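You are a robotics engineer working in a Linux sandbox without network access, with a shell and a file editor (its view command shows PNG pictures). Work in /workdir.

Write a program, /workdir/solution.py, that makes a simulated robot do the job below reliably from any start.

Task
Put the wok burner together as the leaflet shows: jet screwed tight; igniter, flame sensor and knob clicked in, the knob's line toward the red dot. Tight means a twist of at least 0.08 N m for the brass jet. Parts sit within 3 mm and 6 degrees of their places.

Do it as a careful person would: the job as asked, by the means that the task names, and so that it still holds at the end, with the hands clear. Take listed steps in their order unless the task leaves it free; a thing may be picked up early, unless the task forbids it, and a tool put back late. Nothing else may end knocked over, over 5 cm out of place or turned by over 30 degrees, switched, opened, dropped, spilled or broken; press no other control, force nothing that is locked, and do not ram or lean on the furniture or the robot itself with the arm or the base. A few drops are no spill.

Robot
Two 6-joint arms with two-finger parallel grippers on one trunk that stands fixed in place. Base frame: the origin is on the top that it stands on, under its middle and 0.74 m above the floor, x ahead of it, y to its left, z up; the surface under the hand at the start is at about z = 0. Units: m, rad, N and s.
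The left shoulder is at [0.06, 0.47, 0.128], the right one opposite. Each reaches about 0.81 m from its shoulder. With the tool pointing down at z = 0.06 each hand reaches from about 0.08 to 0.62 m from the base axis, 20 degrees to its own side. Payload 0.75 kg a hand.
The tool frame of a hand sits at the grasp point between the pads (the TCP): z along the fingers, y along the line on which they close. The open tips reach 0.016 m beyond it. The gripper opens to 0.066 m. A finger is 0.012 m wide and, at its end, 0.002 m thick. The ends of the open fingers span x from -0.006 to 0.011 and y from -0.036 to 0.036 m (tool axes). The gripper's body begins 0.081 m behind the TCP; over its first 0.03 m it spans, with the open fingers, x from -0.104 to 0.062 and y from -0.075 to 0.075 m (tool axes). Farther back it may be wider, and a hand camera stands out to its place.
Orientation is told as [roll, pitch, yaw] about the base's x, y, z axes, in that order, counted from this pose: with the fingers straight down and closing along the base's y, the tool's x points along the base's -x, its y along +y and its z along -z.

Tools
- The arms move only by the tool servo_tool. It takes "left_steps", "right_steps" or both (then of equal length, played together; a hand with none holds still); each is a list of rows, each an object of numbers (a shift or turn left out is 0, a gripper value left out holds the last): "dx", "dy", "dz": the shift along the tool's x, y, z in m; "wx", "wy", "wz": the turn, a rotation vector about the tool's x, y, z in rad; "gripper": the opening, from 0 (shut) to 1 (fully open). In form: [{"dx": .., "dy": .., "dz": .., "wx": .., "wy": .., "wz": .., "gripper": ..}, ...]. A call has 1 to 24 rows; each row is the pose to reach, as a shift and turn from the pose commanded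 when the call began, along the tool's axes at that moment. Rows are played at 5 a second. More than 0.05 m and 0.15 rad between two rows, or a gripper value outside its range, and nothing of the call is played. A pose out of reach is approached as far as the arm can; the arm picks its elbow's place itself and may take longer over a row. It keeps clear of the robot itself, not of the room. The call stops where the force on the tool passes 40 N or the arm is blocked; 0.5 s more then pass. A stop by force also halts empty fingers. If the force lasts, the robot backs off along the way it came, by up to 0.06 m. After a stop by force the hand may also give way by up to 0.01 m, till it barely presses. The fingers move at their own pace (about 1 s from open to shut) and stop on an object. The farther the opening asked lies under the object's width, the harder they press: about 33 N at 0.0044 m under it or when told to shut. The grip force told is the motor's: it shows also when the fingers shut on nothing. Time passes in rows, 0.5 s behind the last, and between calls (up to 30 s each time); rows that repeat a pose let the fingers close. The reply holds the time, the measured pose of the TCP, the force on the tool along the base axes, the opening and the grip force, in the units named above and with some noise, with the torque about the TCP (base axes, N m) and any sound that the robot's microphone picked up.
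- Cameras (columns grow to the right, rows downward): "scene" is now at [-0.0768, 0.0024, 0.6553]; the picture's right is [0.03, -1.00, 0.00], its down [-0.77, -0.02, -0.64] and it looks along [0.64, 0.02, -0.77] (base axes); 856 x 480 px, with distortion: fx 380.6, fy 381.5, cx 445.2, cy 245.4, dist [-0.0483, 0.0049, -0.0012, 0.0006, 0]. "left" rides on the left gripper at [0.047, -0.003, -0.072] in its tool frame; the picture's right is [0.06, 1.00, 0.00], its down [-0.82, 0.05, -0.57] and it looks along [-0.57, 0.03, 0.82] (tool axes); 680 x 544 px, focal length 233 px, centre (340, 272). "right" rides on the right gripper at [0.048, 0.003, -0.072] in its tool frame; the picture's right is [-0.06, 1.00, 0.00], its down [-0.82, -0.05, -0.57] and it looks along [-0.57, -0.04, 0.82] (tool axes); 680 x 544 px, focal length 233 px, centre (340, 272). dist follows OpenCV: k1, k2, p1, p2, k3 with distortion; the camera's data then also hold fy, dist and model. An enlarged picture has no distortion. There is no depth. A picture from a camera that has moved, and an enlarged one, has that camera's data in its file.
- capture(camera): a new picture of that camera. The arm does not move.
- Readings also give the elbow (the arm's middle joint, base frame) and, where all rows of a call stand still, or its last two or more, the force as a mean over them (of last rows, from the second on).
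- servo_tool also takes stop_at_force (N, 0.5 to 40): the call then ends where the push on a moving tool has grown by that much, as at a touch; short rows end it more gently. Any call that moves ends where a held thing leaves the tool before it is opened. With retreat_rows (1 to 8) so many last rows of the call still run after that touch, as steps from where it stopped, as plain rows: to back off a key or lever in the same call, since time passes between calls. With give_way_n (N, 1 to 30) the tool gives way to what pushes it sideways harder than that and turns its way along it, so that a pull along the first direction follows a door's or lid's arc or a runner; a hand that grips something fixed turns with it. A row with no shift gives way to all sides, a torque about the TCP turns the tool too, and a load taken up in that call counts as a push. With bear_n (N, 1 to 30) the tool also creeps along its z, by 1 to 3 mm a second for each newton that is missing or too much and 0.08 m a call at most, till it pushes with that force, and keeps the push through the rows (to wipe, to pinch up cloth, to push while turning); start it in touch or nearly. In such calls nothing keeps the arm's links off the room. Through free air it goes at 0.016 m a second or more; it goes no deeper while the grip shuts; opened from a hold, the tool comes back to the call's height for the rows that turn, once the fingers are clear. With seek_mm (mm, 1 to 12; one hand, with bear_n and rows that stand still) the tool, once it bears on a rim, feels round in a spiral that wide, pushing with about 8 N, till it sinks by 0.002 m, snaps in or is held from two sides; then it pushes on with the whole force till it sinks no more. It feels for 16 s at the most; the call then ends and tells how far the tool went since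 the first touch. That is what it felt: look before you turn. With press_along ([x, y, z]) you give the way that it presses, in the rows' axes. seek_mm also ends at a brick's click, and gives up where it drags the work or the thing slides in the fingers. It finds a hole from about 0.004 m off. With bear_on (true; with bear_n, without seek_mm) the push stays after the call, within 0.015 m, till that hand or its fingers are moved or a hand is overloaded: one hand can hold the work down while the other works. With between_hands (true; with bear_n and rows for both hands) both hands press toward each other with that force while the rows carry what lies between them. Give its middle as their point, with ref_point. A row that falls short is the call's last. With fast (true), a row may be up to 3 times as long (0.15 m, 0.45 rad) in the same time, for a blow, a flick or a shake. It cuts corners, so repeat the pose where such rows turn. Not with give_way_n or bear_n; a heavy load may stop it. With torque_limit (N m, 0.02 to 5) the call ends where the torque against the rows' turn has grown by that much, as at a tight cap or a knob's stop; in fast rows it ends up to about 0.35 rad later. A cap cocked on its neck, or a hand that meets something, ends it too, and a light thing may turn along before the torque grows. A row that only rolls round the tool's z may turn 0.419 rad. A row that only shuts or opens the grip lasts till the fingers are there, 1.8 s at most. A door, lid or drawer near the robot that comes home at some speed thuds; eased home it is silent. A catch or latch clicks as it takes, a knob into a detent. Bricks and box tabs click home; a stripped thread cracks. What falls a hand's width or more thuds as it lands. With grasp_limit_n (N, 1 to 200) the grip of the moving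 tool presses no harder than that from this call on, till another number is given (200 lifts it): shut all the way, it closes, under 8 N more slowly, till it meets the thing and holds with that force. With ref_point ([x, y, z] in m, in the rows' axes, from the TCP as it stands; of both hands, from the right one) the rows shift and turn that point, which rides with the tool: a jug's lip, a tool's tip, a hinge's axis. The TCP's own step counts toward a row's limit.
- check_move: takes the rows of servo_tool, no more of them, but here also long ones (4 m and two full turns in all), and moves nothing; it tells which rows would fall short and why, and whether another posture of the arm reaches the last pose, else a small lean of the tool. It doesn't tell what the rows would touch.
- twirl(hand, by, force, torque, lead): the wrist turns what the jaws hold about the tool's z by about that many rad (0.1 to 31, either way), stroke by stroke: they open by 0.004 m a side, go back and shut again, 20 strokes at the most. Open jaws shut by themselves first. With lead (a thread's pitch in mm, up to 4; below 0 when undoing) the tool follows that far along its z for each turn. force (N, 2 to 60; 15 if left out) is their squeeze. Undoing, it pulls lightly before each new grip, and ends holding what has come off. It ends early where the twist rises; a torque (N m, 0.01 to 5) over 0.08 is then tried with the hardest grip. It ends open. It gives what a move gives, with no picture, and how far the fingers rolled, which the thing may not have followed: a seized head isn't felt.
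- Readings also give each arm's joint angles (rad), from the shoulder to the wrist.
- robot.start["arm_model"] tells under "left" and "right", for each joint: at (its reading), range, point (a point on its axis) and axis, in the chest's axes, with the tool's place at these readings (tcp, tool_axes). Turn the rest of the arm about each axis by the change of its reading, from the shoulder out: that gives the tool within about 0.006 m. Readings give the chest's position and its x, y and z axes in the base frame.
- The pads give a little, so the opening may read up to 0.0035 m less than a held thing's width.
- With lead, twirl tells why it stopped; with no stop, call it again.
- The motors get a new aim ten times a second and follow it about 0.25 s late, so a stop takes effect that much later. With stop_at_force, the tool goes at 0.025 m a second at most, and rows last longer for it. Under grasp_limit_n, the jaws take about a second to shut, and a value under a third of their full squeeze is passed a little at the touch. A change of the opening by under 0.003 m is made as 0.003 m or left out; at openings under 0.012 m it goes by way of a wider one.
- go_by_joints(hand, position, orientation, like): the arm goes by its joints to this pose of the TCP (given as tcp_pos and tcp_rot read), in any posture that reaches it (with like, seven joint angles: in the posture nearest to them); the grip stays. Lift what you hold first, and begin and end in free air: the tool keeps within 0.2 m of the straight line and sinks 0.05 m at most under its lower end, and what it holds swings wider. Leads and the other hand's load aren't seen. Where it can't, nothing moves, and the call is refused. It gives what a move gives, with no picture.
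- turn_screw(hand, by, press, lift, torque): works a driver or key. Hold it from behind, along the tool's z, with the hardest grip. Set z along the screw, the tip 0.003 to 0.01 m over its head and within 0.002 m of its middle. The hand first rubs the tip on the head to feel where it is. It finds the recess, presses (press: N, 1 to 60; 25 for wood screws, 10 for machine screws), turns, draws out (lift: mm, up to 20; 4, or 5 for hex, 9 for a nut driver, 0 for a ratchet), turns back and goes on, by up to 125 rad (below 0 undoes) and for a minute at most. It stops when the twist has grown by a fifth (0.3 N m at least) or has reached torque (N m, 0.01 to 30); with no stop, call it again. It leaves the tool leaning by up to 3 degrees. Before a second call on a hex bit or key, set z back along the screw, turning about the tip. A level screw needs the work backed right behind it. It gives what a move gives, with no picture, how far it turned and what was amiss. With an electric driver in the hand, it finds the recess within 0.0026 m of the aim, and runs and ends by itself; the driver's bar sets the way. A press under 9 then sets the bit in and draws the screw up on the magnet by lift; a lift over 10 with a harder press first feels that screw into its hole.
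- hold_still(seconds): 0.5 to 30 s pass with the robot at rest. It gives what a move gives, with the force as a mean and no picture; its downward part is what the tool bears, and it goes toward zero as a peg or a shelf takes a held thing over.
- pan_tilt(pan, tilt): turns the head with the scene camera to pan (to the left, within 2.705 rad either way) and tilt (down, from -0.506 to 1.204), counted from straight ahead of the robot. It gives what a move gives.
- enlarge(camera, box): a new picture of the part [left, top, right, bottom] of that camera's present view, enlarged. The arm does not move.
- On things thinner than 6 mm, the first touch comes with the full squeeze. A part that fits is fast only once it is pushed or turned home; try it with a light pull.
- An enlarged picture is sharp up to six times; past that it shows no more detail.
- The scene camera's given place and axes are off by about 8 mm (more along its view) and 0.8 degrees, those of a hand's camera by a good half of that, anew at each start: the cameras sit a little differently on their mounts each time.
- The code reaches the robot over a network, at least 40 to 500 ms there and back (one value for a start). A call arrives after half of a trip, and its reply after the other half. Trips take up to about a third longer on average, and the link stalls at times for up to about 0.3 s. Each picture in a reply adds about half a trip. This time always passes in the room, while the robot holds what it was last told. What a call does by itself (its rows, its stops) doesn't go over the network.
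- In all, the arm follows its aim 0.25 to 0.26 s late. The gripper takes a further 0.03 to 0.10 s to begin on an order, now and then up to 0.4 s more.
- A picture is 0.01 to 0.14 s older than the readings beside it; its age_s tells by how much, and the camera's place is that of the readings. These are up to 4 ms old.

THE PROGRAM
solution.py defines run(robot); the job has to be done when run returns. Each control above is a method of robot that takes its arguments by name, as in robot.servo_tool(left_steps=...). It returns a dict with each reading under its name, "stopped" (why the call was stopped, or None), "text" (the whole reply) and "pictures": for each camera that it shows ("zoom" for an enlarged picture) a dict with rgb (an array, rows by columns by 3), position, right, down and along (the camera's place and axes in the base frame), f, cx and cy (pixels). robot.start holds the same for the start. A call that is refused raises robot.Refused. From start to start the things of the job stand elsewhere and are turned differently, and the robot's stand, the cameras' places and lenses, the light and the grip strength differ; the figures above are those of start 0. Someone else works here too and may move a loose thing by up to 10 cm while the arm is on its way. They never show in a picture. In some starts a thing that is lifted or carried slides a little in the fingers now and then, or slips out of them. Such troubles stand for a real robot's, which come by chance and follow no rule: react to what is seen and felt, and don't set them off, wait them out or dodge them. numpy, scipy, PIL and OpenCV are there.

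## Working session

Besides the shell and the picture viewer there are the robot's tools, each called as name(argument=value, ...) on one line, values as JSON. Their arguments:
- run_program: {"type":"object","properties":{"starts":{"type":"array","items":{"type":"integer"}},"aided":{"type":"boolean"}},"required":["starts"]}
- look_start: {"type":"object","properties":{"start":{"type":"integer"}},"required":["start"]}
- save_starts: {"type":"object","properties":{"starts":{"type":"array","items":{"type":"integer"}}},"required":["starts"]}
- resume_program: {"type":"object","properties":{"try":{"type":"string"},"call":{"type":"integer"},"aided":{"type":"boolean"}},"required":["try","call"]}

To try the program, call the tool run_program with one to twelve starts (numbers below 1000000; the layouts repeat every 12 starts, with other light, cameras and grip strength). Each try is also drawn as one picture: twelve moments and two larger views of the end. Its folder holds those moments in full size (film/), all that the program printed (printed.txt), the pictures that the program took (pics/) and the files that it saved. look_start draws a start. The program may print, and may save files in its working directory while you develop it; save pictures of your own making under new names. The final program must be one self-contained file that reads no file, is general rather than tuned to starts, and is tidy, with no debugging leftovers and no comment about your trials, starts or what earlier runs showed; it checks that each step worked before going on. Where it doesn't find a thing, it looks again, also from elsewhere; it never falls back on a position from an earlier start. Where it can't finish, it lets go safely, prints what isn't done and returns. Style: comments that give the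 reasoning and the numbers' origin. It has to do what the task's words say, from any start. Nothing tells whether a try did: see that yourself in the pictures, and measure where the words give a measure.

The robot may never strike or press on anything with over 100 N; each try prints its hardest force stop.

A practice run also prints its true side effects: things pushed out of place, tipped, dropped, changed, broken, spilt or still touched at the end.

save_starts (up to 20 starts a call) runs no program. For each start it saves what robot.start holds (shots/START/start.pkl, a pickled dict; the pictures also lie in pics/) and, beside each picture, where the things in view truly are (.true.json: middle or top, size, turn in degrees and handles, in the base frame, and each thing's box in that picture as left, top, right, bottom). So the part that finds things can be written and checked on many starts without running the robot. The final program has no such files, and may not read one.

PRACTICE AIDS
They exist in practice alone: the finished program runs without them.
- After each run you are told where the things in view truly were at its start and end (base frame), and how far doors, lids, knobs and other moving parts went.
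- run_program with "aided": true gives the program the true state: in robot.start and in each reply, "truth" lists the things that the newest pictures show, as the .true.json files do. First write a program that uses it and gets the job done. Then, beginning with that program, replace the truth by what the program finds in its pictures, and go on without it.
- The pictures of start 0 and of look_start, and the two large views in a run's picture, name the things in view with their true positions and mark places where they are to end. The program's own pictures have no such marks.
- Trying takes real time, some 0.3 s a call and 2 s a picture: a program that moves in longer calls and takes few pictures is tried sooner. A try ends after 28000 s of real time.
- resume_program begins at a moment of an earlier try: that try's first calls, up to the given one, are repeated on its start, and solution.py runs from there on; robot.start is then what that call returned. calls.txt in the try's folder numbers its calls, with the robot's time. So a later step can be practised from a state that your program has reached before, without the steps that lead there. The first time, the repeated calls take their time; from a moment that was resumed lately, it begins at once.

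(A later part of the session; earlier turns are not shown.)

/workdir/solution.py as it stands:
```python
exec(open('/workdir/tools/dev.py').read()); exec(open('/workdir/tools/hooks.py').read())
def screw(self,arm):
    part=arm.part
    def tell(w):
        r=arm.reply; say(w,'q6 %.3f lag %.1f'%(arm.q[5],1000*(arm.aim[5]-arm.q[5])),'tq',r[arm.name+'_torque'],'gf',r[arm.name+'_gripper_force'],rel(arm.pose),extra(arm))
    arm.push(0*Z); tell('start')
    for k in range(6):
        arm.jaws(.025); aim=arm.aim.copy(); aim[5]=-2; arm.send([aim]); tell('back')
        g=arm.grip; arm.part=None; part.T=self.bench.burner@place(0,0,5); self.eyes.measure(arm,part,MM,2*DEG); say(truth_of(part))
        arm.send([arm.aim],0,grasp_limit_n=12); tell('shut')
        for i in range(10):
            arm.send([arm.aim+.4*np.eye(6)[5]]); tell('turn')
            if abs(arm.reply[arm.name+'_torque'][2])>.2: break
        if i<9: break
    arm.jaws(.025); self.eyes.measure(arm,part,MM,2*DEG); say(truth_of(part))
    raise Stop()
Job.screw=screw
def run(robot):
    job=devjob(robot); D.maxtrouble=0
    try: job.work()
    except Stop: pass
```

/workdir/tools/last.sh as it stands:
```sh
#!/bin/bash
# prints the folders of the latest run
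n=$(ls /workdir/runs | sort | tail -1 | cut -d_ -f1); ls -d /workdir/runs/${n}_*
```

run_program(starts=[120], aided=true)

```text
start 120: the program ran to its end; ended at 122 s after 75 calls; force stops 0; side effects: none; picture: runs/012_start120/film.png
truly, at the start (base frame, m): grey mixing tube middle [0.274, 0.262, 0.017], turned -40.0 degrees; grey burner head middle [0.428, 0.256, 0.016], turned -93.0 degrees; large brass flame ring middle [0.423, 0.433, 0.01], turned 141.0 degrees; black cover ring middle [0.249, 0.425, 0.01], turned 109.0 degrees; small brass crown middle [0.303, -0.154, 0.013], turned -93.0 degrees; black centre disc middle [0.299, -0.239, 0.011], turned -93.0 degrees; black pan support arm middle [0.433, -0.15, 0.043], turned -3.0 degrees; black pan support arm middle [0.431, -0.21, 0.043], turned -3.0 degrees; black pan support arm middle [0.428, -0.27, 0.043], turned -3.0 degrees; black pan support arm middle [0.425, -0.33, 0.043], turned -3.0 degrees; green bezel middle [0.3, -0.329, 0.014], turned -93.0 degrees; brass jet middle [0.201, -0.178, 0.012], turned -89.0 degrees; white igniter middle [0.247, -0.155, 0.01], turned -96.0 degrees; copper flame sensor middle [0.18, -0.39, 0.002], turned -96.0 degrees; black control knob middle [0.135, -0.27, 0.003], turned 133.0 degrees; steel burner base middle [0.347, 0.044, 0.036], turned -93.0 degrees
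truly, at the end (base frame, m): grey mixing tube middle [0.274, 0.262, 0.017], turned -40.0 degrees; grey burner head middle [0.428, 0.256, 0.016], turned -93.0 degrees; large brass flame ring middle [0.423, 0.433, 0.01], turned 141.0 degrees; black cover ring middle [0.249, 0.425, 0.01], turned 109.0 degrees; small brass crown middle [0.303, -0.154, 0.013], turned -93.0 degrees; black centre disc middle [0.299, -0.239, 0.011], turned -93.0 degrees; black pan support arm middle [0.433, -0.15, 0.043], turned -3.0 degrees; black pan support arm middle [0.431, -0.21, 0.043], turned -3.0 degrees; black pan support arm middle [0.428, -0.27, 0.043], turned -3.0 degrees; black pan support arm middle [0.425, -0.33, 0.043], turned -3.0 degrees; green bezel middle [0.3, -0.329, 0.014], turned -93.0 degrees; brass jet middle [0.36, 0.044, 0.064], turned -69.0 degrees; white igniter middle [0.248, -0.156, 0.01], turned -69.0 degrees; copper flame sensor middle [0.18, -0.39, 0.002], turned -91.0 degrees; black control knob middle [0.135, -0.27, 0.003], turned 133.0 degrees; steel burner base middle [0.347, 0.044, 0.036], turned -93.0 degrees
the left arm was stopped: stopped in row 3 (left hand): the held thing left the tool; the commanded pose is now the measured one; trying again
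```

```bash
cd /workdir && cut -c1-230 $(tools/last.sh)/out.txt | awk 'NR<19 || $1>=31' | grep -v "seen_at\|find_hand"
```

```text
  10     6 find_burner [0.36 0.04 0.05] 0.76/1816 0.76/1816 (0.5s) 
  10     6 survey 
      jet ERR [ 1.  -0.7  1. ] tilt 3/0
      igniter ERR [3.  0.1 0.4] tilt 87/90
      flame sensor ERR [ 0.9 -1.7  1.7] tilt 63/114
      mixing tube ERR [-1.8 -1.2  0.2] tilt 0/0
      burner head ERR [-1.7 -0.3 -0.4] tilt 0/0
      flame ring ERR [-3.7 -0.2  0.7] tilt 0/0
      cover ring ERR [-2.9 -0.9 -0.2] tilt 0/0
      crown ERR [ 0.9 -0.4  0.2] tilt 0/0
      centre disc ERR [ 2.1 -0.6  0.2] tilt 2/0
      pan support ERR [ 2.2  0.2 -0.4] tilt 0/0
      pan support ERR [ 1.7  0.2 -0.4] tilt 0/0
      pan support ERR [ 1.2  0.1 -0.4] tilt 0/0
      pan support ERR [ 1.7  0.  -0.4] tilt 0/0
      bezel ERR [ 1.8 -0.2  0.6] tilt 0/0
      knob ERR [ 2.3 -1.6  0.5] tilt 1/0
 0.47/92 0.48/181 0.77/388 0.65/376 0.48/454 0.47/448 (10.4s) 
  31    58 leg jet n159 tot 6.9 | R th-0 [lean-3 c0.1] [-122.  -45.    0.][lean0 c0.0] | L th-0 [lean0 c0.2] [lean0 c0.5]  (3.1s) 
  32    66 travel right miss [-0.1  0.8  0.8  0.2 -0.1 -0.2]  (0.1s) 
  33    66 inspect right jet at [-147.5 -229.6  -45. ] tilt 1.4 yaw -49.0 ERR [ 1.4 -1.9  0.5] tilt 1/0 0.87/193 0.53/159 (0.1s) 
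  34    68 move right miss [ 0.9  0.8  0.2  0.3 -0.2 -0. ] F[1.6, 2.0, 5.3] gap 30.0   (0.0s) 
  35    68 inspect right jet at [-148.1 -229.9  -44.9] tilt 0.2 yaw -49.0 ERR [ 1.  -2.2  0.6] tilt 0/0 0.83/225 0.51/187 (0.1s) 
  36    70 move right miss [-0.5 -0.5 -0.8 -0.3 -0.1 -0. ] F[-0.1, 1.9, 4.2] gap 30.0   (0.0s) 
  37    71 jaws F[1.6, 4.3, 7.8] gap 16.8   (0.0s) 
  38    73 feel right miss [-0.6 -0.8 -0.5  0.   0.   0.1] F[-0.5, 0.0, -6.4] gap 16.8   (0.0s) 
  38    73 take jet 0.87/193 0.53/159 0.83/225 0.51/187 (3.4s) 
  39    76 travel right miss [-0.1 -0.3  0.1 -0.2 -0.1 -0. ]  (0.1s) 
  42    76 find_head [-81.1  -1.1 649.8] 0.70/192 (0.1s) 
  42    76 measure right jet at [-122.2  -44.2   15.8] tilt 0.3 yaw 30.1 ERR [ 0.6 -0.7 -0.7] tilt 0/0 inhand [-0.2  0.1 -1.3 -0.1  0.1  0. ] 0.70/509 0.70/192 0.79/259 (0.3s) 
  43    78 move right miss [ 0.1 -0.2  0.2  0.1  0.2  0. ] F[1.3, 3.3, 2.8] gap 16.8   (0.0s) 
  44    79 feel right miss [ 0.1 -0.4 -0.8  0.1 -0.  -0.1] F[1.4, 0.7, 5.6] gap 16.8   (0.0s) 
  45    81 push 0 [-122.5  -45.6    1.4] F[0.1, 1.2, -1.5] gap 16.8   (0.0s) 
  46    82 jaws F[-2.5, -6.1, -3.7] gap 29.8   (0.0s) 
  47    83 move right miss [ 0.1 -0.1  0.5 -0.1  0.   0.1] F[-0.3, -0.1, -6.5] gap 29.8   (0.0s) 
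  47    83 leg jet n40 tot 3.8 | L th-0 [lean0 c0.2] [lean0 c0.6]  (0.4s) 
  49    92 travel left miss [ 1.  -0.2  2.  -0.3  0.2 -0.1]  (0.1s) 
  50    92 inspect left jet at [-123.4  -45.2    0. ] tilt 0.7 yaw -30.0 ERR [-0.5 -1.7  0.5] tilt 1/0 0.80/192 0.29/172 (0.1s) 
  51    94 move left miss [ 0.3  0.9 -1.3  0.  -0.1 -0. ] F[0.9, -2.0, 3.5] gap 30.0   (0.0s) 
  52    94 inspect left jet at [-123.2  -45.3   -0.2] tilt 0.6 yaw -30.0 ERR [-0.3 -1.8  0.3] tilt 1/0 0.82/192 0.54/156 (0.1s) 
  53    96 move left miss [ 0.7 -0.3  0.1  0.  -0.1  0. ] F[1.5, -3.2, 4.5] gap 30.0   (0.0s) 
  54    97 jaws F[2.6, -3.1, 5.3] gap 16.6   (0.0s) 
  55    98 feel left miss [-0.6  0.3  0.7  0.   0.  -0.1] F[-0.8, 0.8, -5.8] gap 16.6   (0.0s) 
  55    98 take jet 0.80/192 0.29/172 0.82/192 0.54/156 (0.8s) 
  56   100 travel left miss [ 0.2  1.3 -0.6  0.3  0.3  0. ]  (0.0s) 
  59   100 find_head [-81.   -1.1 649.6] 0.66/839 (0.1s) 
  59   100 measure left jet at [-0.   1.4 25.9] tilt 0.5 yaw -14.9 ERR [-0.5 -0.4 -0.6] tilt 1/1 inhand [ 0.   0.  -0.2 -0.2 -0.8  0.1] 0.70/817 0.66/839 0.69/381 (0.3s) 
  63   108 approach left miss [-0.2 -0.3 -0.7  0.1 -0.1 -0.1] F[2.6, -4.2, 3.4] gap 16.6   (0.0s) 
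  66   108 find_head [-81.1  -1.2 649.7] 0.67/785 (0.1s) 
  66   108 measure left jet at [-0.5 -0.4 13.7] tilt 0.4 yaw -15.2 ERR [ 0.  -0.1  0.2] tilt 0/0 inhand [-0.   0.1 -0.2 -0.3 -0.9  0.1] 0.64/698 0.67/785 0.69/380 (0.3s) 
  67   111 feel left miss [ 0.8 -0.2  5.4 -0.3 -0.2 -0. ] F[5.9, -7.5, 15.5] gap 16.6   (0.0s) 
  68   112 push 0 [ 0.9 -0.3 11.1] F[-6.8, 9.4, -9.4] gap 16.6   (0.0s) 
  68   112 start q6 0.681 lag 0.4 tq [-0.26, -0.26, 0.02] gf 25.6 [ 0.9 -0.3 11.1] F[-6.8, 9.4, -9.4] gap 16.6 
  69   113 jaws F[-3.8, 5.5, -3.9] gap 24.8   (0.0s) 
  70   118 back q6 -1.990 lag -10.0 tq [0.02, -0.13, -0.01] gf 0.0 [ 6.7 -1.8 11.1] F[-2.1, 1.5, -1.0] gap 24.8 
  73   118 find_head [-81.3  -1.3 649.9] 0.69/579 (0.1s) 
  73   118 measure left jet at [-0.2 -0.   6.6] tilt 0.1 yaw 0.0 ERR [-0.7 -0.7  0.1] tilt 0/0 0.66/801 0.69/579 0.77/225 (0.3s) 
  73   118 {'name': 'brass jet', 'centre': [0.36, 0.044, 0.064], 'size': [0.018, 0.018, 0.017], 'yaw': -7.0, 'tilt': 0, 'foot_top_z': [0.056, 0.073]}
  74   120 shut q6 -2.002 lag 2.0 tq [-0.2, -0.15, -0.06] gf 9.6 [10.   1.7 10.6] F[-0.8, 2.1, 0.0] gap 15.4 
  75   122 RECOVER <run_path>.Trouble: the left arm was stopped: stopped in row 3 (left hand): the held thing left the tool; the commanded pose is now the measured one
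  75   122 install ======== jet FAILED wall 147 0.64/698 0.67/785 0.69/380 0.66/801 0.69/579 0.77/225 (5.5s) 
```

```bash
cd /workdir && wc -l src/*.py tools/*.py solution.py && cat src/a_geom.py src/b_vision.py
```

```text
   295 src/a_geom.py
   231 src/b_vision.py
   163 src/c_shapes.py
   362 src/d_arm.py
   254 src/e_find.py
   200 src/f_plan.py
   190 src/g_see.py
   203 src/h_work.py
    26 tools/ba.py
    41 tools/dev.py
    27 tools/devlog.py
   100 tools/hooks.py
    17 tools/k.py
    14 tools/mont.py
    21 solution.py
  2144 total
import collections
import copy
import functools
import itertools

import cv2
import numpy as np
from scipy import ndimage, sparse
from scipy.linalg import block_diag
from scipy.spatial import ConvexHull
from scipy.spatial.distance import cdist
from scipy.spatial.transform import Rotation

MM = 1e-3
DEG = np.pi / 180
X, Y, Z = np.eye(3)


# ----------------------------------------------------------------------------- poses
# A pose is a 4 x 4 matrix. A twist is a shift and a rotation vector, in that order.

def unit(v):
    v = np.asarray(v, float)
    return v / (np.linalg.norm(v, axis=-1, keepdims=True) + 1e-12)


def length(v):
    return float(np.linalg.norm(v))


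def angle_between(a, b):
    return float(np.arccos(np.clip(unit(a) @ unit(b), -1, 1)))


def wrap(angle, period=2 * np.pi):
    return (angle + period / 2) % period - period / 2


def heading(angle):
    return np.array([np.cos(angle), np.sin(angle), 0.0])


def bearing(v):
    return float(np.arctan2(v[1], v[0]))


def turn(vector):
    return cv2.Rodrigues(np.asarray(vector, float))[0]


def turn_vector(matrix):
    return Rotation.from_matrix(matrix).as_rotvec()


def turn_onto(a, b):
    """The smallest rotation that takes direction a to direction b."""
    axis = np.cross(a, b)
    if length(axis) < 1e-9:
        axis = np.cross(a, X if abs(a[0]) < 0.9 else Y)
    return turn(unit(axis) * angle_between(a, b))


def pose(position=(0, 0, 0), rotation=np.eye(3)):
    T = np.eye(4)
    T[:3, :3], T[:3, 3] = rotation, position
    return T


def inverse(T):
    return pose(-T[:3, :3].T @ T[:3, 3], T[:3, :3].T)


def carry(T, points):
    return np.asarray(points, float) @ T[:3, :3].T + T[:3, 3]


def shifted(T, shift):
    return pose(shift) @ T


def motion(twist, pivot):
    """The rigid motion that turns about pivot and then shifts."""
    R = turn(twist[3:])
    return pose(pivot - R @ pivot + twist[:3], R)


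def twist_of(M, pivot):
    return np.r_[carry(M, pivot) - pivot, turn_vector(M[:3, :3])]


def twist_between(A, B):
    return twist_of(B @ inverse(A), A[:3, 3])


def blend(A, B, share):
    return motion(share * twist_between(A, B), A[:3, 3]) @ A


# ----------------------------------------------------------------------------- solids
# Every thing is a few turned or flat-faced solids. A solid tells which of its edges can
# show from a point of view, and where it cuts a ray; that is all that the vision needs.

CREASE = np.cos(25 * DEG)   # faces that meet more flatly than this show no edge


class Turned:
    """A solid of revolution. The profile (radius, height; mm) runs counter-clockwise."""

    def __init__(self, profile, at=(0, 0)):
        self.a = np.array(profile, float) * MM
        self.b = np.roll(self.a, -1, axis=0)
        self.at = np.r_[at, 0] * MM
        self.normal = unit((self.b - self.a)[:, ::-1] * [1, -1])
        radius, low, high = self.a[:, 0].max(), self.a[:, 1].min(), self.a[:, 1].max()
        self.middle = self.at + Z * (low + high) / 2
        self.reach = np.hypot(radius, (high - low) / 2)

    def edges(self, eye, spacing):
        """Lists (points, tangents, outward); outward is zero except on the outline."""
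        eye = eye - self.at
        found = []
        for (r, z), end, before, after in zip(self.a, self.b, np.roll(self.normal, 1, 0),
                                              self.normal):
            if r > 0:
                angles = np.linspace(0, 2 * np.pi, max(10, int(2 * np.pi * r / spacing)), False)
                radial = np.c_[np.cos(angles), np.sin(angles), 0 * angles]
                sight = np.c_[radial @ eye - r, np.full(len(angles), eye[2] - z)]
                one, two = sight @ before > 0, sight @ after > 0
                outline = (one != two) & (before[0] * after[1] > before[1] * after[0])
                keep = outline | (one & two & (before @ after < CREASE))
                out = (radial * (before + after)[0] + Z * (before + after)[1]) * outline[:, None]
                tangent = radial[:, [1, 0, 2]] * [-1, 1, 0]
                found.append(((self.at + r * radial + z * Z)[keep], tangent[keep], out[keep]))
            if abs(after[0]) > 0.2 and r + end[0] > 0:
                # The two lines along which the sight grazes a cylinder or cone.
                cosine = (r - after[1] / after[0] * (eye[2] - z)) / (length(eye[:2]) + 1e-9)
                count = int(length(end - (r, z)) / spacing + 0.5)
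                if abs(cosine) < 1 and count:
                    share = (np.arange(count)[:, None] + 0.5) / count
                    for side in (1, -1):
                        radial = heading(bearing(eye) + side * np.arccos(cosine))
                        p, q = r * radial + z * Z, end[0] * radial + end[1] * Z
                        found.append((self.at + p + share * (q - p), unit(q - p) + 0 * share,
                                      after[0] * radial + after[1] * Z + 0 * share))
        return found

    def cut(self, origins, rays):
        """How far along each ray its first crossing of the surface lies (inf: none)."""
        o, d = (origins - self.at)[:, :, None], rays[:, :, None]
        (r0, z0), (r1, z1) = self.a.T, self.b.T
        level = z0 == z1
        with np.errstate(all="ignore"):
            t = (z0[level] - o[:, 2]) / d[:, 2]
            r = np.hypot(o[:, 0] + t * d[:, 0], o[:, 1] + t * d[:, 1])
            cuts = [np.where((t > 0) & ((r - r0[level]) * (r - r1[level]) <= 0), t, np.inf)]
            r0, z0, r1, z1 = (v[~level & (r0 + r1 > 0)] for v in (r0, z0, r1, z1))
            slope = (r1 - r0) / (z1 - z0)
            start, rate = r0 + slope * (o[:, 2] - z0), slope * d[:, 2]
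            a = d[:, 0] ** 2 + d[:, 1] ** 2 - rate ** 2
            b = o[:, 0] * d[:, 0] + o[:, 1] * d[:, 1] - start * rate
            root = np.sqrt(b * b - a * (o[:, 0] ** 2 + o[:, 1] ** 2 - start ** 2))
            for t in ((-b - root) / a, (-b + root) / a):
                z = o[:, 2] + t * d[:, 2]
                cuts.append(np.where((t > 0) & ((z - z0) * (z - z1) <= 0), t, np.inf))
        return np.hstack(cuts).min(1)

    def distance(self, points):
        """Distance from the surface, below zero inside."""
        p = points - self.at
        p = np.c_[np.hypot(p[:, 0], p[:, 1]), p[:, 2]][:, None] - self.a
        side = self.b - self.a
        share = np.clip((p * side).sum(2) / (side * side).sum(1), 0, 1)
        gaps = np.linalg.norm(p - share[..., None] * side, axis=2)
        spans = (p[..., 1] >= 0) != (p[..., 1] >= side[:, 1])
        before = (p[..., 0] * side[:, 1] < p[..., 1] * side[:, 0]) == (side[:, 1] > 0)
        inside = (spans & before).sum(1) % 2
        return gaps[:, self.a[:, 0] + self.b[:, 0] > 0].min(1) * (1 - 2 * inside)

    def surface(self, spacing):
        circles = []
        for a, b in zip(self.a, self.b):
            for r, z in np.linspace(a, b, int(length(b - a) / spacing) + 1, False):
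                angles = np.linspace(0, 2 * np.pi, int(2 * np.pi * r / spacing) + 4, False)
                if r > 0:
                    circles.append(np.c_[r * np.cos(angles), r * np.sin(angles), z + 0 * angles])
        return np.vstack(circles) + self.at


class Block:
    """The convex hull of some corners (mm)."""

    def __init__(self, corners, creases=True):
        self.corners = np.array(corners, float) * MM
        hull = ConvexHull(self.corners)
        self.planes = np.unique(hull.equations.round(7), axis=0)
        self.middle = self.corners.mean(0)
        self.reach = np.linalg.norm(self.corners - self.middle, axis=1).max()
        self.triangles = self.corners[hull.simplices]
        self.lines = []
        for i, neighbours in enumerate(hull.neighbors):
            for k, j in enumerate(neighbours):
                one, two = hull.equations[[i, j], :3]
                if i < j and one @ two < 0.99999:
                    p, q = self.corners[np.delete(hull.simplices[i], k)]
                    self.lines.append((p, q, one, two, creases and one @ two < CREASE))

    def edges(self, eye, spacing):
        found = []
        for p, q, one, two, sharp in self.lines:
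            facing = int(one @ (eye - p) > 0) + int(two @ (eye - p) > 0)
            count = int(length(q - p) / spacing + 0.5)
            if count and (facing == 1 or (facing == 2 and sharp)):
                share = (np.arange(count)[:, None] + 0.5) / count
                found.append((p + share * (q - p), unit(q - p) + 0 * share,
                              (one + two) * (facing == 1) + 0 * share))
        return found

    def cut(self, origins, rays):
        rate = rays @ self.planes[:, :3].T + 1e-15
        t = -(origins @ self.planes[:, :3].T + self.planes[:, 3]) / rate
        enter = np.where(rate < 0, t, 0).max(1).clip(0)
        leave = np.where(rate > 0, t, np.inf).min(1)
        return np.where(enter < leave, enter, np.inf)

    def distance(self, points):
        return (points @ self.planes[:, :3].T + self.planes[:, 3]).max(1)

    def surface(self, spacing):
        points = [self.corners]
        points += [np.linspace(p, q, int(length(q - p) / spacing) + 2) for p, q, *_ in self.lines]
        for triangle in self.triangles:
            n = int(np.ptp(triangle, axis=0).max() / spacing) + 1
            shares = [(i, j, n - i - j) for i in range(n + 1) for j in range(n + 1 - i)]
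            points.append(np.array(shares) @ triangle / n)
        points = np.vstack(points)
        first = np.unique((points / spacing).round(), axis=0, return_index=True)[1]
        return points[np.union1d(first, np.arange(len(self.corners)))]


def box(xs, ys, zs, angle=0.0, **kind):
    return Block(np.array(list(itertools.product(xs, ys, zs))) @ turn(angle * Z).T, **kind)


class Body:
    """Solids that move as one, and where they are."""

    def __init__(self, solids, T=None, spacing=1.5 * MM):
        self.solids, self.T, self.spacing = solids, T, spacing
        self.middles = np.array([solid.middle for solid in solids])
        self.reaches = np.array([solid.reach for solid in solids])

    def at(self, T):
        twin = copy.copy(self)
        twin.T = T
        return twin

    def surface(self, spacing):
        return np.vstack([solid.surface(spacing) for solid in self.solids])

    def edges(self, eye):
        eye = carry(inverse(self.T), eye)
        found = [e for solid in self.solids for e in solid.edges(eye, self.spacing)]
        points, tangents, outward = (np.vstack(column) for column in zip(*found))
        R = self.T[:3, :3]
        return carry(self.T, points), tangents @ R.T, outward @ R.T

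    def cut(self, origins, rays):
        """For unit rays: the distance to the first surface."""
        origins, rays = carry(inverse(self.T), origins) + 0 * rays, rays @ self.T[:3, :3]
        along = (self.middles @ rays.T - (origins * rays).sum(1)).clip(0)
        passes = cdist(self.middles, origins, "sqeuclidean") - along ** 2
        near = passes <= 1.01 * self.reaches[:, None] ** 2
        first = np.full(len(rays), np.inf)
        for k in np.flatnonzero(near.any(1)):
            some = near[k]
            first[some] = np.minimum(first[some], self.solids[k].cut(origins[some], rays[some]))
        return first

    def distance(self, points, limit):
        """Distance of each point from the body, as far as it is under the limit."""
        points = carry(inverse(self.T), points)
        near = cdist(self.middles, points) < self.reaches[:, None] + limit
        least = np.full(len(points), limit)
        for k in np.flatnonzero(near.any(1)):
            some = near[k]
            least[some] = np.minimum(least[some], self.solids[k].distance(points[some]))
        return least


def first_cut(bodies, origins, rays):
    return np.min([body.cut(origins, rays) for body in bodies], axis=0)


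def distances(bodies, points, limit=0.05):
    return np.min([body.distance(points, limit) for body in bodies], axis=0)
# ----------------------------------------------------------------------------- pictures

DIRECTIONS = 8      # edge directions that are told apart in the coarse search
EDGE = 0.045        # slope of the log colour per pixel at which an edge counts half


def camera_pose(picture):
    axes = np.c_[picture["right"], picture["down"], picture["along"]]
    return pose(picture["position"], Rotation.from_matrix(axes).as_matrix())


class View:
    """A picture without distortion and the best known pose T of its camera."""

    def __init__(self, picture, T):
        self.rgb, self.f, self.T = np.asarray(picture["rgb"]), picture["f"], T
        # The cameras count from the corner of the first pixel, arrays from its middle.
        self.centre = np.array([picture["cx"], picture["cy"]]) - 0.5
        self.size = np.array(self.rgb.shape[1::-1])
        # In logarithms an edge is as strong in the shade as in the light; the added
        # constant keeps the grain of black areas down.
        self.levels = [np.log(cv2.GaussianBlur(self.rgb.astype(np.float32), (0, 0), 0.8) + 30)]
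        self.responses = {}

    @property
    def eye(self):
        return self.T[:3, 3]

    def level(self, k):
        """The picture halved k times."""
        while len(self.levels) <= k:
            self.levels.append(cv2.pyrDown(self.levels[-1]))
        return self.levels[k]

    def project(self, points):
        local = carry(inverse(self.T), points)
        depth = np.maximum(local[..., 2], 1e-4)
        return self.f * local[..., :2] / depth[..., None] + self.centre, depth

    def rays(self, pixels):
        flat = (np.atleast_2d(pixels) - self.centre) / self.f
        return unit(np.c_[flat, np.ones(len(flat))]) @ self.T[:3, :3].T

    def shows(self, points, margin=3):
        pixels, depth = self.project(points)
        return (depth > 0.02) & ((pixels > margin) & (pixels < self.size - 1 - margin)).all(-1)

    def response(self, k):
        """For each direction a map from 0 to 1: is there an edge with that normal close by?"""
        if k not in self.responses:
            gx, gy = (cv2.Sobel(self.level(k), -1, *d, scale=1 / 8) for d in ((1, 0), (0, 1)))
            xx, yy, xy = (gx * gx).sum(2), (gy * gy).sum(2), (gx * gy).sum(2)
            maps = []
            for angle in np.arange(DIRECTIONS) * 2 * np.pi / DIRECTIONS:
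                match = (float(np.cos(angle)) * (xx - yy) + float(np.sin(angle)) * 2 * xy)
                match = (match / (xx + yy + EDGE ** 2)).clip(0) ** 2
                match[[0, -1]], match[:, [0, -1]] = 0, 0
                maps.append(match)
            self.responses[k] = np.array(maps)
        return self.responses[k]


class Lens:
    """Takes whole or enlarged pictures with one camera."""

    def __init__(self, robot, name):
        self.robot, self.name = robot, name
        self.frame = View(robot.start["pictures"][name], None)

    def shoot(self, T, points=None):
        """With points: enlarged till they just fit, as seen from camera pose T, by six at most."""
        if points is None:
            return self.robot.capture(camera=self.name)["pictures"][self.name]
        self.frame.T, size = T, self.frame.size
        pixels = self.frame.project(points)[0].clip(0, size)
        half = size * np.clip((np.ptp(pixels, axis=0) / size).max(), 1 / 6, 1) / 2
        middle = ((pixels.min(0) + pixels.max(0)) / 2).clip(half, size - half)
        area = np.r_[middle - half, middle + half].round().astype(int).tolist()
        return self.robot.enlarge(camera=self.name, box=area)["pictures"]["zoom"]


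class Trace:
    """The edges of some bodies as one view should show them, and how they move in it
    when the bodies move by a twist about the pivot."""

    def __init__(self, view, bodies, blockers, pivot):
        self.view = view
        parts = [body.edges(view.eye) for body in bodies]
        points, tangents, outward = (np.vstack(column) for column in zip(*parts))
        keep = np.flatnonzero(view.shows(points))
        for body in list(bodies) + list(blockers):
            rays = unit(view.eye - points[keep])
            # Started a little off the surface, or an edge would hide itself.
            starts = points[keep] + 0.3 * MM * rays + 0.05 * MM * outward[keep]
            # The last 35 mm before a hand's camera are its own housing.
            free = np.linalg.norm(view.eye - starts, axis=1) - 35 * MM
            keep = keep[body.cut(starts, rays) > free]
        self.points, self.tangents, self.outward = points[keep], tangents[keep], outward[keep]
        self.place(np.eye(4), pivot)

    def place(self, M, pivot):
        view, points = self.view, carry(M, self.points)
        self.pixels, depth = view.project(points)
        self.scale = view.f / depth
        right, down, along = view.T[:3, :3].T
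        flat = (self.pixels - view.centre) / view.f
        by_shift = (np.array([right, down]) - flat[..., None] * along) * self.scale[:, None, None]
        by_turn = np.cross((points - carry(M, pivot))[:, None], by_shift)
        self.rates = np.concatenate([by_shift, by_turn], axis=2)
        tangents = np.einsum("nij,nj->ni", by_shift, self.tangents @ M[:3, :3].T)
        self.normals = unit(tangents[:, ::-1] * [1, -1])

    def scores(self, twists, grain, most=250):
        """For each twist the share of edge points that land within about grain (m) of an
        edge of their own direction."""
        some = np.linspace(0, len(self.points) - 1, min(most, len(self.points))).astype(int)
        k = int(np.clip(np.round(np.log2(np.median(self.scale) * grain / 1.5)), 0, 4))
        maps = self.view.response(k)
        normals = self.normals[some]
        direction = np.round(np.arctan2(normals[:, 1], normals[:, 0]) / np.pi * DIRECTIONS)
        pixels = self.pixels[some, :, None] + self.rates[some] @ twists.T
        u, v = (pixels / 2 ** k + 0.5).astype(np.int32).transpose(1, 0, 2)
        return maps[direction.astype(int)[:, None] % DIRECTIONS,
                    v.clip(0, maps.shape[1] - 1), u.clip(0, maps.shape[2] - 1)].mean(0)

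    def measure(self, reach):
        """Looks along each point's normal for the likeliest edge within about reach (m).
        Gives its offset and the reach in pixels, and its strength from 0 to 1."""
        reach = np.maximum(self.scale * reach, 1.0)
        k = int(np.clip(np.log2(np.median(reach) / 2.5), 0, 3))
        steps = np.arange(-12, 13)
        sideways = self.normals[:, ::-1] * [1, -1]
        strips = []
        for side in (-1.5, 0, 1.5):
            at = ((self.pixels / 2 ** k + side * sideways)[:, None]
                  + steps[:, None] * self.normals[:, None]).astype(np.float32)
            strips.append(cv2.remap(self.view.level(k), at[..., 0], at[..., 1],
                                    cv2.INTER_LINEAR, borderMode=cv2.BORDER_REPLICATE))
        mean = sum(strips) / 3
        across = np.linalg.norm(mean[:, 3:-1] - mean[:, 1:-3], axis=2) / 2
        lengthwise = np.linalg.norm(strips[2] - strips[0], axis=2)[:, 2:-2] / 3
        # The place is taken from the plain values: logarithms would push it to the dark side.
        slope = np.linalg.norm(np.exp(mean[:, 2:]) - np.exp(mean[:, :-2]), axis=2)
        before, here, after = slope[:, :-2], slope[:, 1:-1], slope[:, 2:]
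        peak = (here >= before) & (here > after)
        between = 0.5 * (after - before) / np.maximum(2 * here - before - after, 1e-9) * peak
        offsets = (steps[2:-2] + between) * 2 ** k
        strength = peak * across ** 2 / (across ** 2 + 4 * lengthwise ** 2 + EDGE ** 2)
        best = (strength * np.exp(-0.5 * (offsets / reach[:, None]) ** 2)).argmax(1)
        rows = np.arange(len(best))
        return offsets[rows, best], reach, strength[rows, best]


def spread(shift, tilt, spin=None, axes=np.eye(3)):
    """How unsure a pose is: a matrix that makes twists of unit normal noise."""
    tilt = np.broadcast_to(tilt, 2)
    S = np.zeros((6, 6))
    S[:3, :3] = axes * np.broadcast_to(shift, 3)
    S[3:, 3:] = axes * np.r_[tilt, tilt[0] if spin is None else spin]
    return S


class Fit:
    """Moves some bodies as one until their edges lie on those in the views.

    M is that motion, support the share of the visible edges that were found, and
    cover the covariance of the twist that is left about the pivot."""

    def __init__(self, views, bodies, blockers, pivot, unsure, grain=2 * MM, search=True):
        self.pivot, self.unsure = pivot, unsure
        self.M, self.support, self.count = np.eye(4), 0.0, 0
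        self.cover = unsure @ unsure.T
        traces = self.trace(views, bodies, blockers)
        if not traces:
            return
        starts = self.search(traces, grain) if search else [np.eye(4)]
        tried = [self.refine(traces, M, grain * np.array([1, 0.7, 0.5, 0.3])) for M in starts]
        self.M = max(tried, key=lambda result: result[1])[0]
        self.traces = self.trace(views, bodies, blockers)
        if self.traces:
            reaches = np.geomspace(max(grain / 2, 0.4 * MM), 0.25 * MM, 6)
            self.M, self.support, self.cover = self.refine(self.traces, self.M, reaches)
            self.count = sum(len(trace.points) for trace in self.traces)

    def trace(self, views, bodies, blockers):
        """The edges that show after the motion so far, carried back to before it."""
        moved, back = [body.at(self.M @ body.T) for body in bodies], inverse(self.M)
        traces = [Trace(view, moved, blockers, self.pivot) for view in views]
        for trace in traces:
            trace.points = carry(back, trace.points)
            trace.tangents = trace.tangents @ self.M[:3, :3]
        return [trace for trace in traces if len(trace.points) >= 8]

    def search(self, traces, grain, count=2500, rounds=4, kept=4):
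        """Tries random twists, breeds the best, and gives a few that differ."""
        random = np.random.default_rng(0)
        shares = np.sqrt([len(trace.points) for trace in traces])
        swarm = random.normal(size=(count, 6))
        for k in range(rounds):
            twists = swarm @ self.unsure.T
            coarse = grain * (2 if k < 2 else 1)
            merit = shares @ [trace.scores(twists, coarse) for trace in traces] / shares.sum()
            order = np.argsort(0.002 * (swarm ** 2).sum(1) - merit)
            parents = swarm[order[:40]]
            swarm = np.repeat(parents, count // 80, axis=0)
            swarm = np.r_[parents, swarm + 0.4 * 0.55 ** k * random.normal(size=swarm.shape)]
        moves = np.vstack([trace.rates / trace.scale[:, None, None] for trace in traces])[::5]
        chosen = [np.zeros(6)]
        for twist in twists[order[:150]]:
            if len(chosen) < kept and all(
                    np.sqrt(((moves @ (twist - other)) ** 2).sum(1).mean()) > grain / 2
                    for other in chosen):
                chosen.append(twist)
        return [motion(twist, self.pivot) for twist in chosen]

    def refine(self, traces, M, reaches):
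        """Least squares on the distances to the nearest edges, with a shrinking reach."""
        prior = np.linalg.inv(self.unsure @ self.unsure.T)
        for reach in reaches:
            H, g, found = prior.copy(), -prior @ twist_of(M, self.pivot), []
            for trace in traces:
                trace.place(M, self.pivot)
                offset, pixels, strength = trace.measure(reach)
                found.append(strength * np.exp(-0.5 * (offset / pixels) ** 2))
                J = np.einsum("ni,nij->nj", trace.normals, trace.rates)
                weighted = J.T * (found[-1] * strength / pixels ** 2)
                H, g = H + weighted @ J, g + weighted @ offset
            M = motion(np.linalg.solve(H, g), carry(M, self.pivot)) @ M
        return M, float(np.concatenate(found).mean()), np.linalg.inv(H)
```

```bash
cd /workdir && cat src/c_shapes.py
```

```text
# ----------------------------------------------------------------------------- the kit
# Sizes in this section are in mm and were measured on the kit. The burner's frame has its
# origin on the steel top under the jet, x away from the knob and z up.

def ring(inner, outer, height, lead):
    """A ring whose bore is chamfered at both ends."""
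    return Turned([(outer, 0), (outer, height), (inner + lead, height), (inner, height - lead),
                   (inner, lead), (inner + lead, 0)])


def peg(radius, low, high, at=(0, 0)):
    return Turned([(0, low), (radius, low), (radius, high), (0, high)], at)


def slot(y, zs, angle=0.0):
    """The four walls that take the post of a pan support."""
    walls = ((12.4, 16.1), (-9, 9)), ((-15.6, 15.6), (5.3, 9))
    return [box(SLOT_R + side * np.array(xs), y + side * np.array(ys), zs, angle, creases=False)
            for xs, ys in walls for side in (1, -1)]


def place(x, y, z, angle=0.0):
    return pose(rotation=turn(angle * Z)) @ pose(np.array([x, y, z]) * MM)


SPINDLE_X, DOT_X, PIN_Y, SLOT_R, BOARD, TABLE = -115, -84, 69, 108, -45, -57
SLOT_ANGLES = np.array([135, 45, -45, -135]) * DEG
RACK_YS = (-190, -250, -310, -370)
SLOTS = [place(SLOT_R, 0, 0, angle) for angle in SLOT_ANGLES]
RACKS = [place(SLOT_R, y, BOARD) for y in RACK_YS]
# The red dot, the collar and stud in the middle, the spindle, two sockets and four slots.
FITTINGS = [
    peg(3.8, 0, 0.1, (DOT_X, 0)),
    Turned([(15.8, 0), (20.8, 0), (20.8, 5.1), (19.3, 6.6), (15.8, 6.6)]),
    Turned([(0, 0), (7.9, 0), (7.9, 3.7), (2.9, 3.7), (2.9, 11), (1.9, 12), (0, 12)]),
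    Turned([(0, 0), (8.1, 0), (8.1, 4.2), (7, 5.2), (2.9, 5.2), (2.9, 17.6), (1.7, 18.8),
            (0, 18.8)], (SPINDLE_X, 0)),
    *(Turned([(3, 0), (8, 0), (8, 13.7), (3.9, 13.7), (3, 12.6)], (0, y)) for y in (PIN_Y, -PIN_Y)),
    *(wall for angle in SLOT_ANGLES for wall in slot(0, (0, 17.3), angle))]
# The burner's base, the board under it and the table.
TOPS = [box((-150, 125), (-125, 125), (BOARD, 0)),
        Block([(x, side * y, z) for x, y in ((-183, 426), (-179, 430), (152, 430), (156, 426))
               for side in (1, -1) for z in (TABLE, BOARD)]),
        box((-600, 400), (-620, 620), (-100, TABLE))]
# On the board: the supports' racks, two holders and the bezel's rails.
STANDS = [*(wall for y in RACK_YS for wall in slot(y, (BOARD, BOARD + 13.5))),
          *(peg(9, BOARD, BOARD + 14, (-132, y)) for y in (-250, -310)),
          *(box((-67, -17), (y - 3, y + 3), (BOARD, BOARD + 8)) for y in (-363, -387))]
# The leaflet leans behind the base; this is all the room that it may take.
LEAFLET = Block([(x, y, z) for y in (-270, 255)
                 for x, z in ((174, TABLE), (340, TABLE), (340, 270), (220, 270))])


class Part(Body):
    """A loose part. Its frame has the origin in the middle of its foot.

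    seats: where it belongs, in the burner's frame. depth: how far it slides into its seat.
    holds: where fingers can take it, each (middle, width, ways, bites), with the hand's yaws
    in degrees and how far the tips may reach past that middle. marks: what shows its turn,
    which repeats folds times (0: it is round). rests: the tilts at which it lies still.
    """

    def __init__(self, name, colour, solids, seats, depth, holds, marks=(), folds=0,
                 rests=(0, 180), reversible=False, fastening=None):
        super().__init__(list(solids) + list(marks))
        self.name, self.colour, self.seats, self.holds = name, colour, seats, holds
        self.depth, self.folds, self.rests = depth * MM, folds, np.array(rests) * DEG
        self.reversible, self.fastening = reversible, fastening
        self.marks = Body(marks, spacing=MM) if marks else None
        self.skin = self.surface(4 * MM)
        self.middle = (self.skin.min(0) + self.skin.max(0)) / 2
        self.radius = np.linalg.norm(self.skin - self.middle, axis=1).max()
        self.spacing = float(np.clip(self.radius / 20, 0.8 * MM, 2 * MM))
        self.outline = Body(solids, spacing=2 * self.spacing)
        self.seat = None        # the seat that it has been seen in

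    @property
    def centre(self):
        return carry(self.T, self.middle)

    def about(self, centre, R):
        return pose(centre - R @ self.middle, R)


def kit():
    """The parts in the leaflet's order."""
    pin = [Turned([(0, 0), (2, 0), (3, 1), (3, 12.1), (6, 12.1), (6, 31.8), (1.9, 31.8),
                   (1.9, 41), (0, 41)])]
    pin_holds = [((0, 0, 22), 12, [0], (3.5, 2, 0.8))]
    support = [box((-11.6, 11.6), (-5, 5), (0, 65), creases=False),
               Block([(x, y, z) for y in (-5, 5) for x, z in (
                   (11.6, 65), (11.6, 77.3), (-61.2, 77.3), (-61.2, 69.4), (-32, 65))], False)]
    return [
        Part("jet", "brass",
             [Turned([(3.6, 0), (8.9, 0), (8.9, 13), (8, 13), (4, 17), (0, 17), (0, 10), (3, 10),
                      (3, 0.6)])],
             [place(0, 0, 4)], 8, [((0, 0, 7.5), 17.6, [0], (3.5, 1.5))], rests=(0, 90, 180),
             fastening="thread"),
        Part("igniter", "white", pin, [place(0, PIN_Y, 1.8)], 12, pin_holds, rests=[90],
             fastening="click"),
        Part("flame sensor", "copper", pin, [place(0, -PIN_Y, 1.8)], 12, pin_holds, rests=[90],
             fastening="click"),
        Part("mixing tube", "grey", [ring(21.1, 26, 26, 1)], [place(0, 0, 0)], 7,
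             [((0, 0, 16), 52, [0], [6])], rests=(0, 90), reversible=True),
        Part("burner head", "grey",
             [Turned([(10.8, 0), (19.5, 0), (20.5, 1), (20.5, 7), (26.1, 7), (26.1, 13),
                      (15.1, 13), (15.1, 22.2), (14, 23.4), (10.8, 23.4)]),
              Turned([(37.8, 7), (56, 7), (56, 13), (42.4, 13), (42.4, 17.6),
                      (41.2, 18.8), (37.8, 18.8)])],
             [place(0, 0, 19)], 7, [((0, 0, 19), 30.2, range(0, 120, 15), (4, 2.5))], folds=3,
             marks=[box((-37.7, -25.8), (-4.9, 4.9), (7.5, 12.2), k * 120 * DEG) for k in range(3)]),
        Part("flame ring", "brass", [ring(43, 56, 13, 1)], [place(0, 0, 32)], 6,
             [((0, 49.5, 10), 13, (0, 180), (3, 1.5))], rests=[0], reversible=True),
        Part("cover ring", "black",
             [Turned([(38, 0), (41, 0), (42.3, 1), (42.3, 5.8), (58, 5.8), (58, 9.9), (56, 11.9),
                      (40, 11.9), (38, 9.9)])],
             [place(0, 0, 39.2)], 6, [((0, 48, 8), 20, (0, 180), [5])]),
        Part("crown", "brass", [ring(15.3, 21, 18, 1)], [place(0, 0, 32)], 10.5,
             [((0, 0, 12), 42, [0], (5, 3))], rests=(0, 90),
             reversible=True),
        Part("centre disc", "black",
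             [Turned([(0, 0), (13.8, 0), (14.8, 1), (14.8, 5), (23, 5), (23, 10.2), (20.8, 12.4),
                      (0, 13.7)])],
             [place(0, 0, 45)], 5, [((0, 0, 7.5), 46, [0], (4.5, 3))]),
        *(Part("pan support", "black", support, SLOTS, 17.5,
               [((-6, 0, 68), 10, (0, 180), [8]), ((0, 0, 48), 23.2, (90, -90), [5])], folds=1) for _ in SLOTS),
        Part("bezel", "green", [ring(8.4, 23, 5, 0.7)], [place(SPINDLE_X, 0, 0)], 19,
             [((0, 0, 3), 46, [0], (1.8, 0.8, -0.3))], rests=[0], reversible=True),
        Part("knob", "black",
             [Turned([(3, 0), (17, 0), (17, 20), (15, 22), (0, 22), (0, 15), (3, 15)])],
             [place(SPINDLE_X, 0, 5.2)], 14, [((0, 0, 12), 34, range(0, 360, 15), [6])], folds=1,
             marks=[box((1.5, 15), (-1.5, 1.5), (22, 22.2))], rests=(0, 90, 180), fastening="click")]


# The hand's frame has its origin midway between the fingertips and the axes of the tool.
OPEN = 0.066
# Sections of a finger: z, x from and to, y from and to (counted from the tip's inner face).
FINGER_END = (0, -4.9, 4.9, -0.2, 1.4), (-45, -23.5, 15.5, 5.1, 16.8)
FINGER_ROOT = ((-42, -23.5, 16, 4, 18), (-62, -32, 29, 4, 28), (-75, -32, 29, 5, 29),
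               (-97, -23, 21, 5, 29))
# The fingers' rail, the two cameras and the wrist, with a little to spare.
PALM = [box((-34, 26), (-76, 76), (-124, -94)), box((20, 62), (-13, 13), (-101, -76)),
        box((-108, -52), (-23, 23), (-158, -106)), box((-54, 22), (-24, 24), (-245, -120))]


@functools.lru_cache(None)
def finger_pair(sections, gap_mm):
    return [Block([(x, side * (gap_mm / 2 + y), z) for z, x0, x1, y0, y1 in sections
                   for x in (x0, x1) for y in (y0, y1)], False) for side in (1, -1)]


def fingers(gap):
    return [piece for sections in (FINGER_END, FINGER_ROOT)
            for piece in finger_pair(sections, round(gap / MM))]


@functools.lru_cache(None)
def hand_cloud(gap_mm):
    """Points all over the hand, closest together at the fingers' ends."""
    return np.vstack([Body(finger_pair(FINGER_END, gap_mm)).surface(5 * MM),
                      Body(finger_pair(FINGER_ROOT, gap_mm) + PALM).surface(16 * MM)])
```

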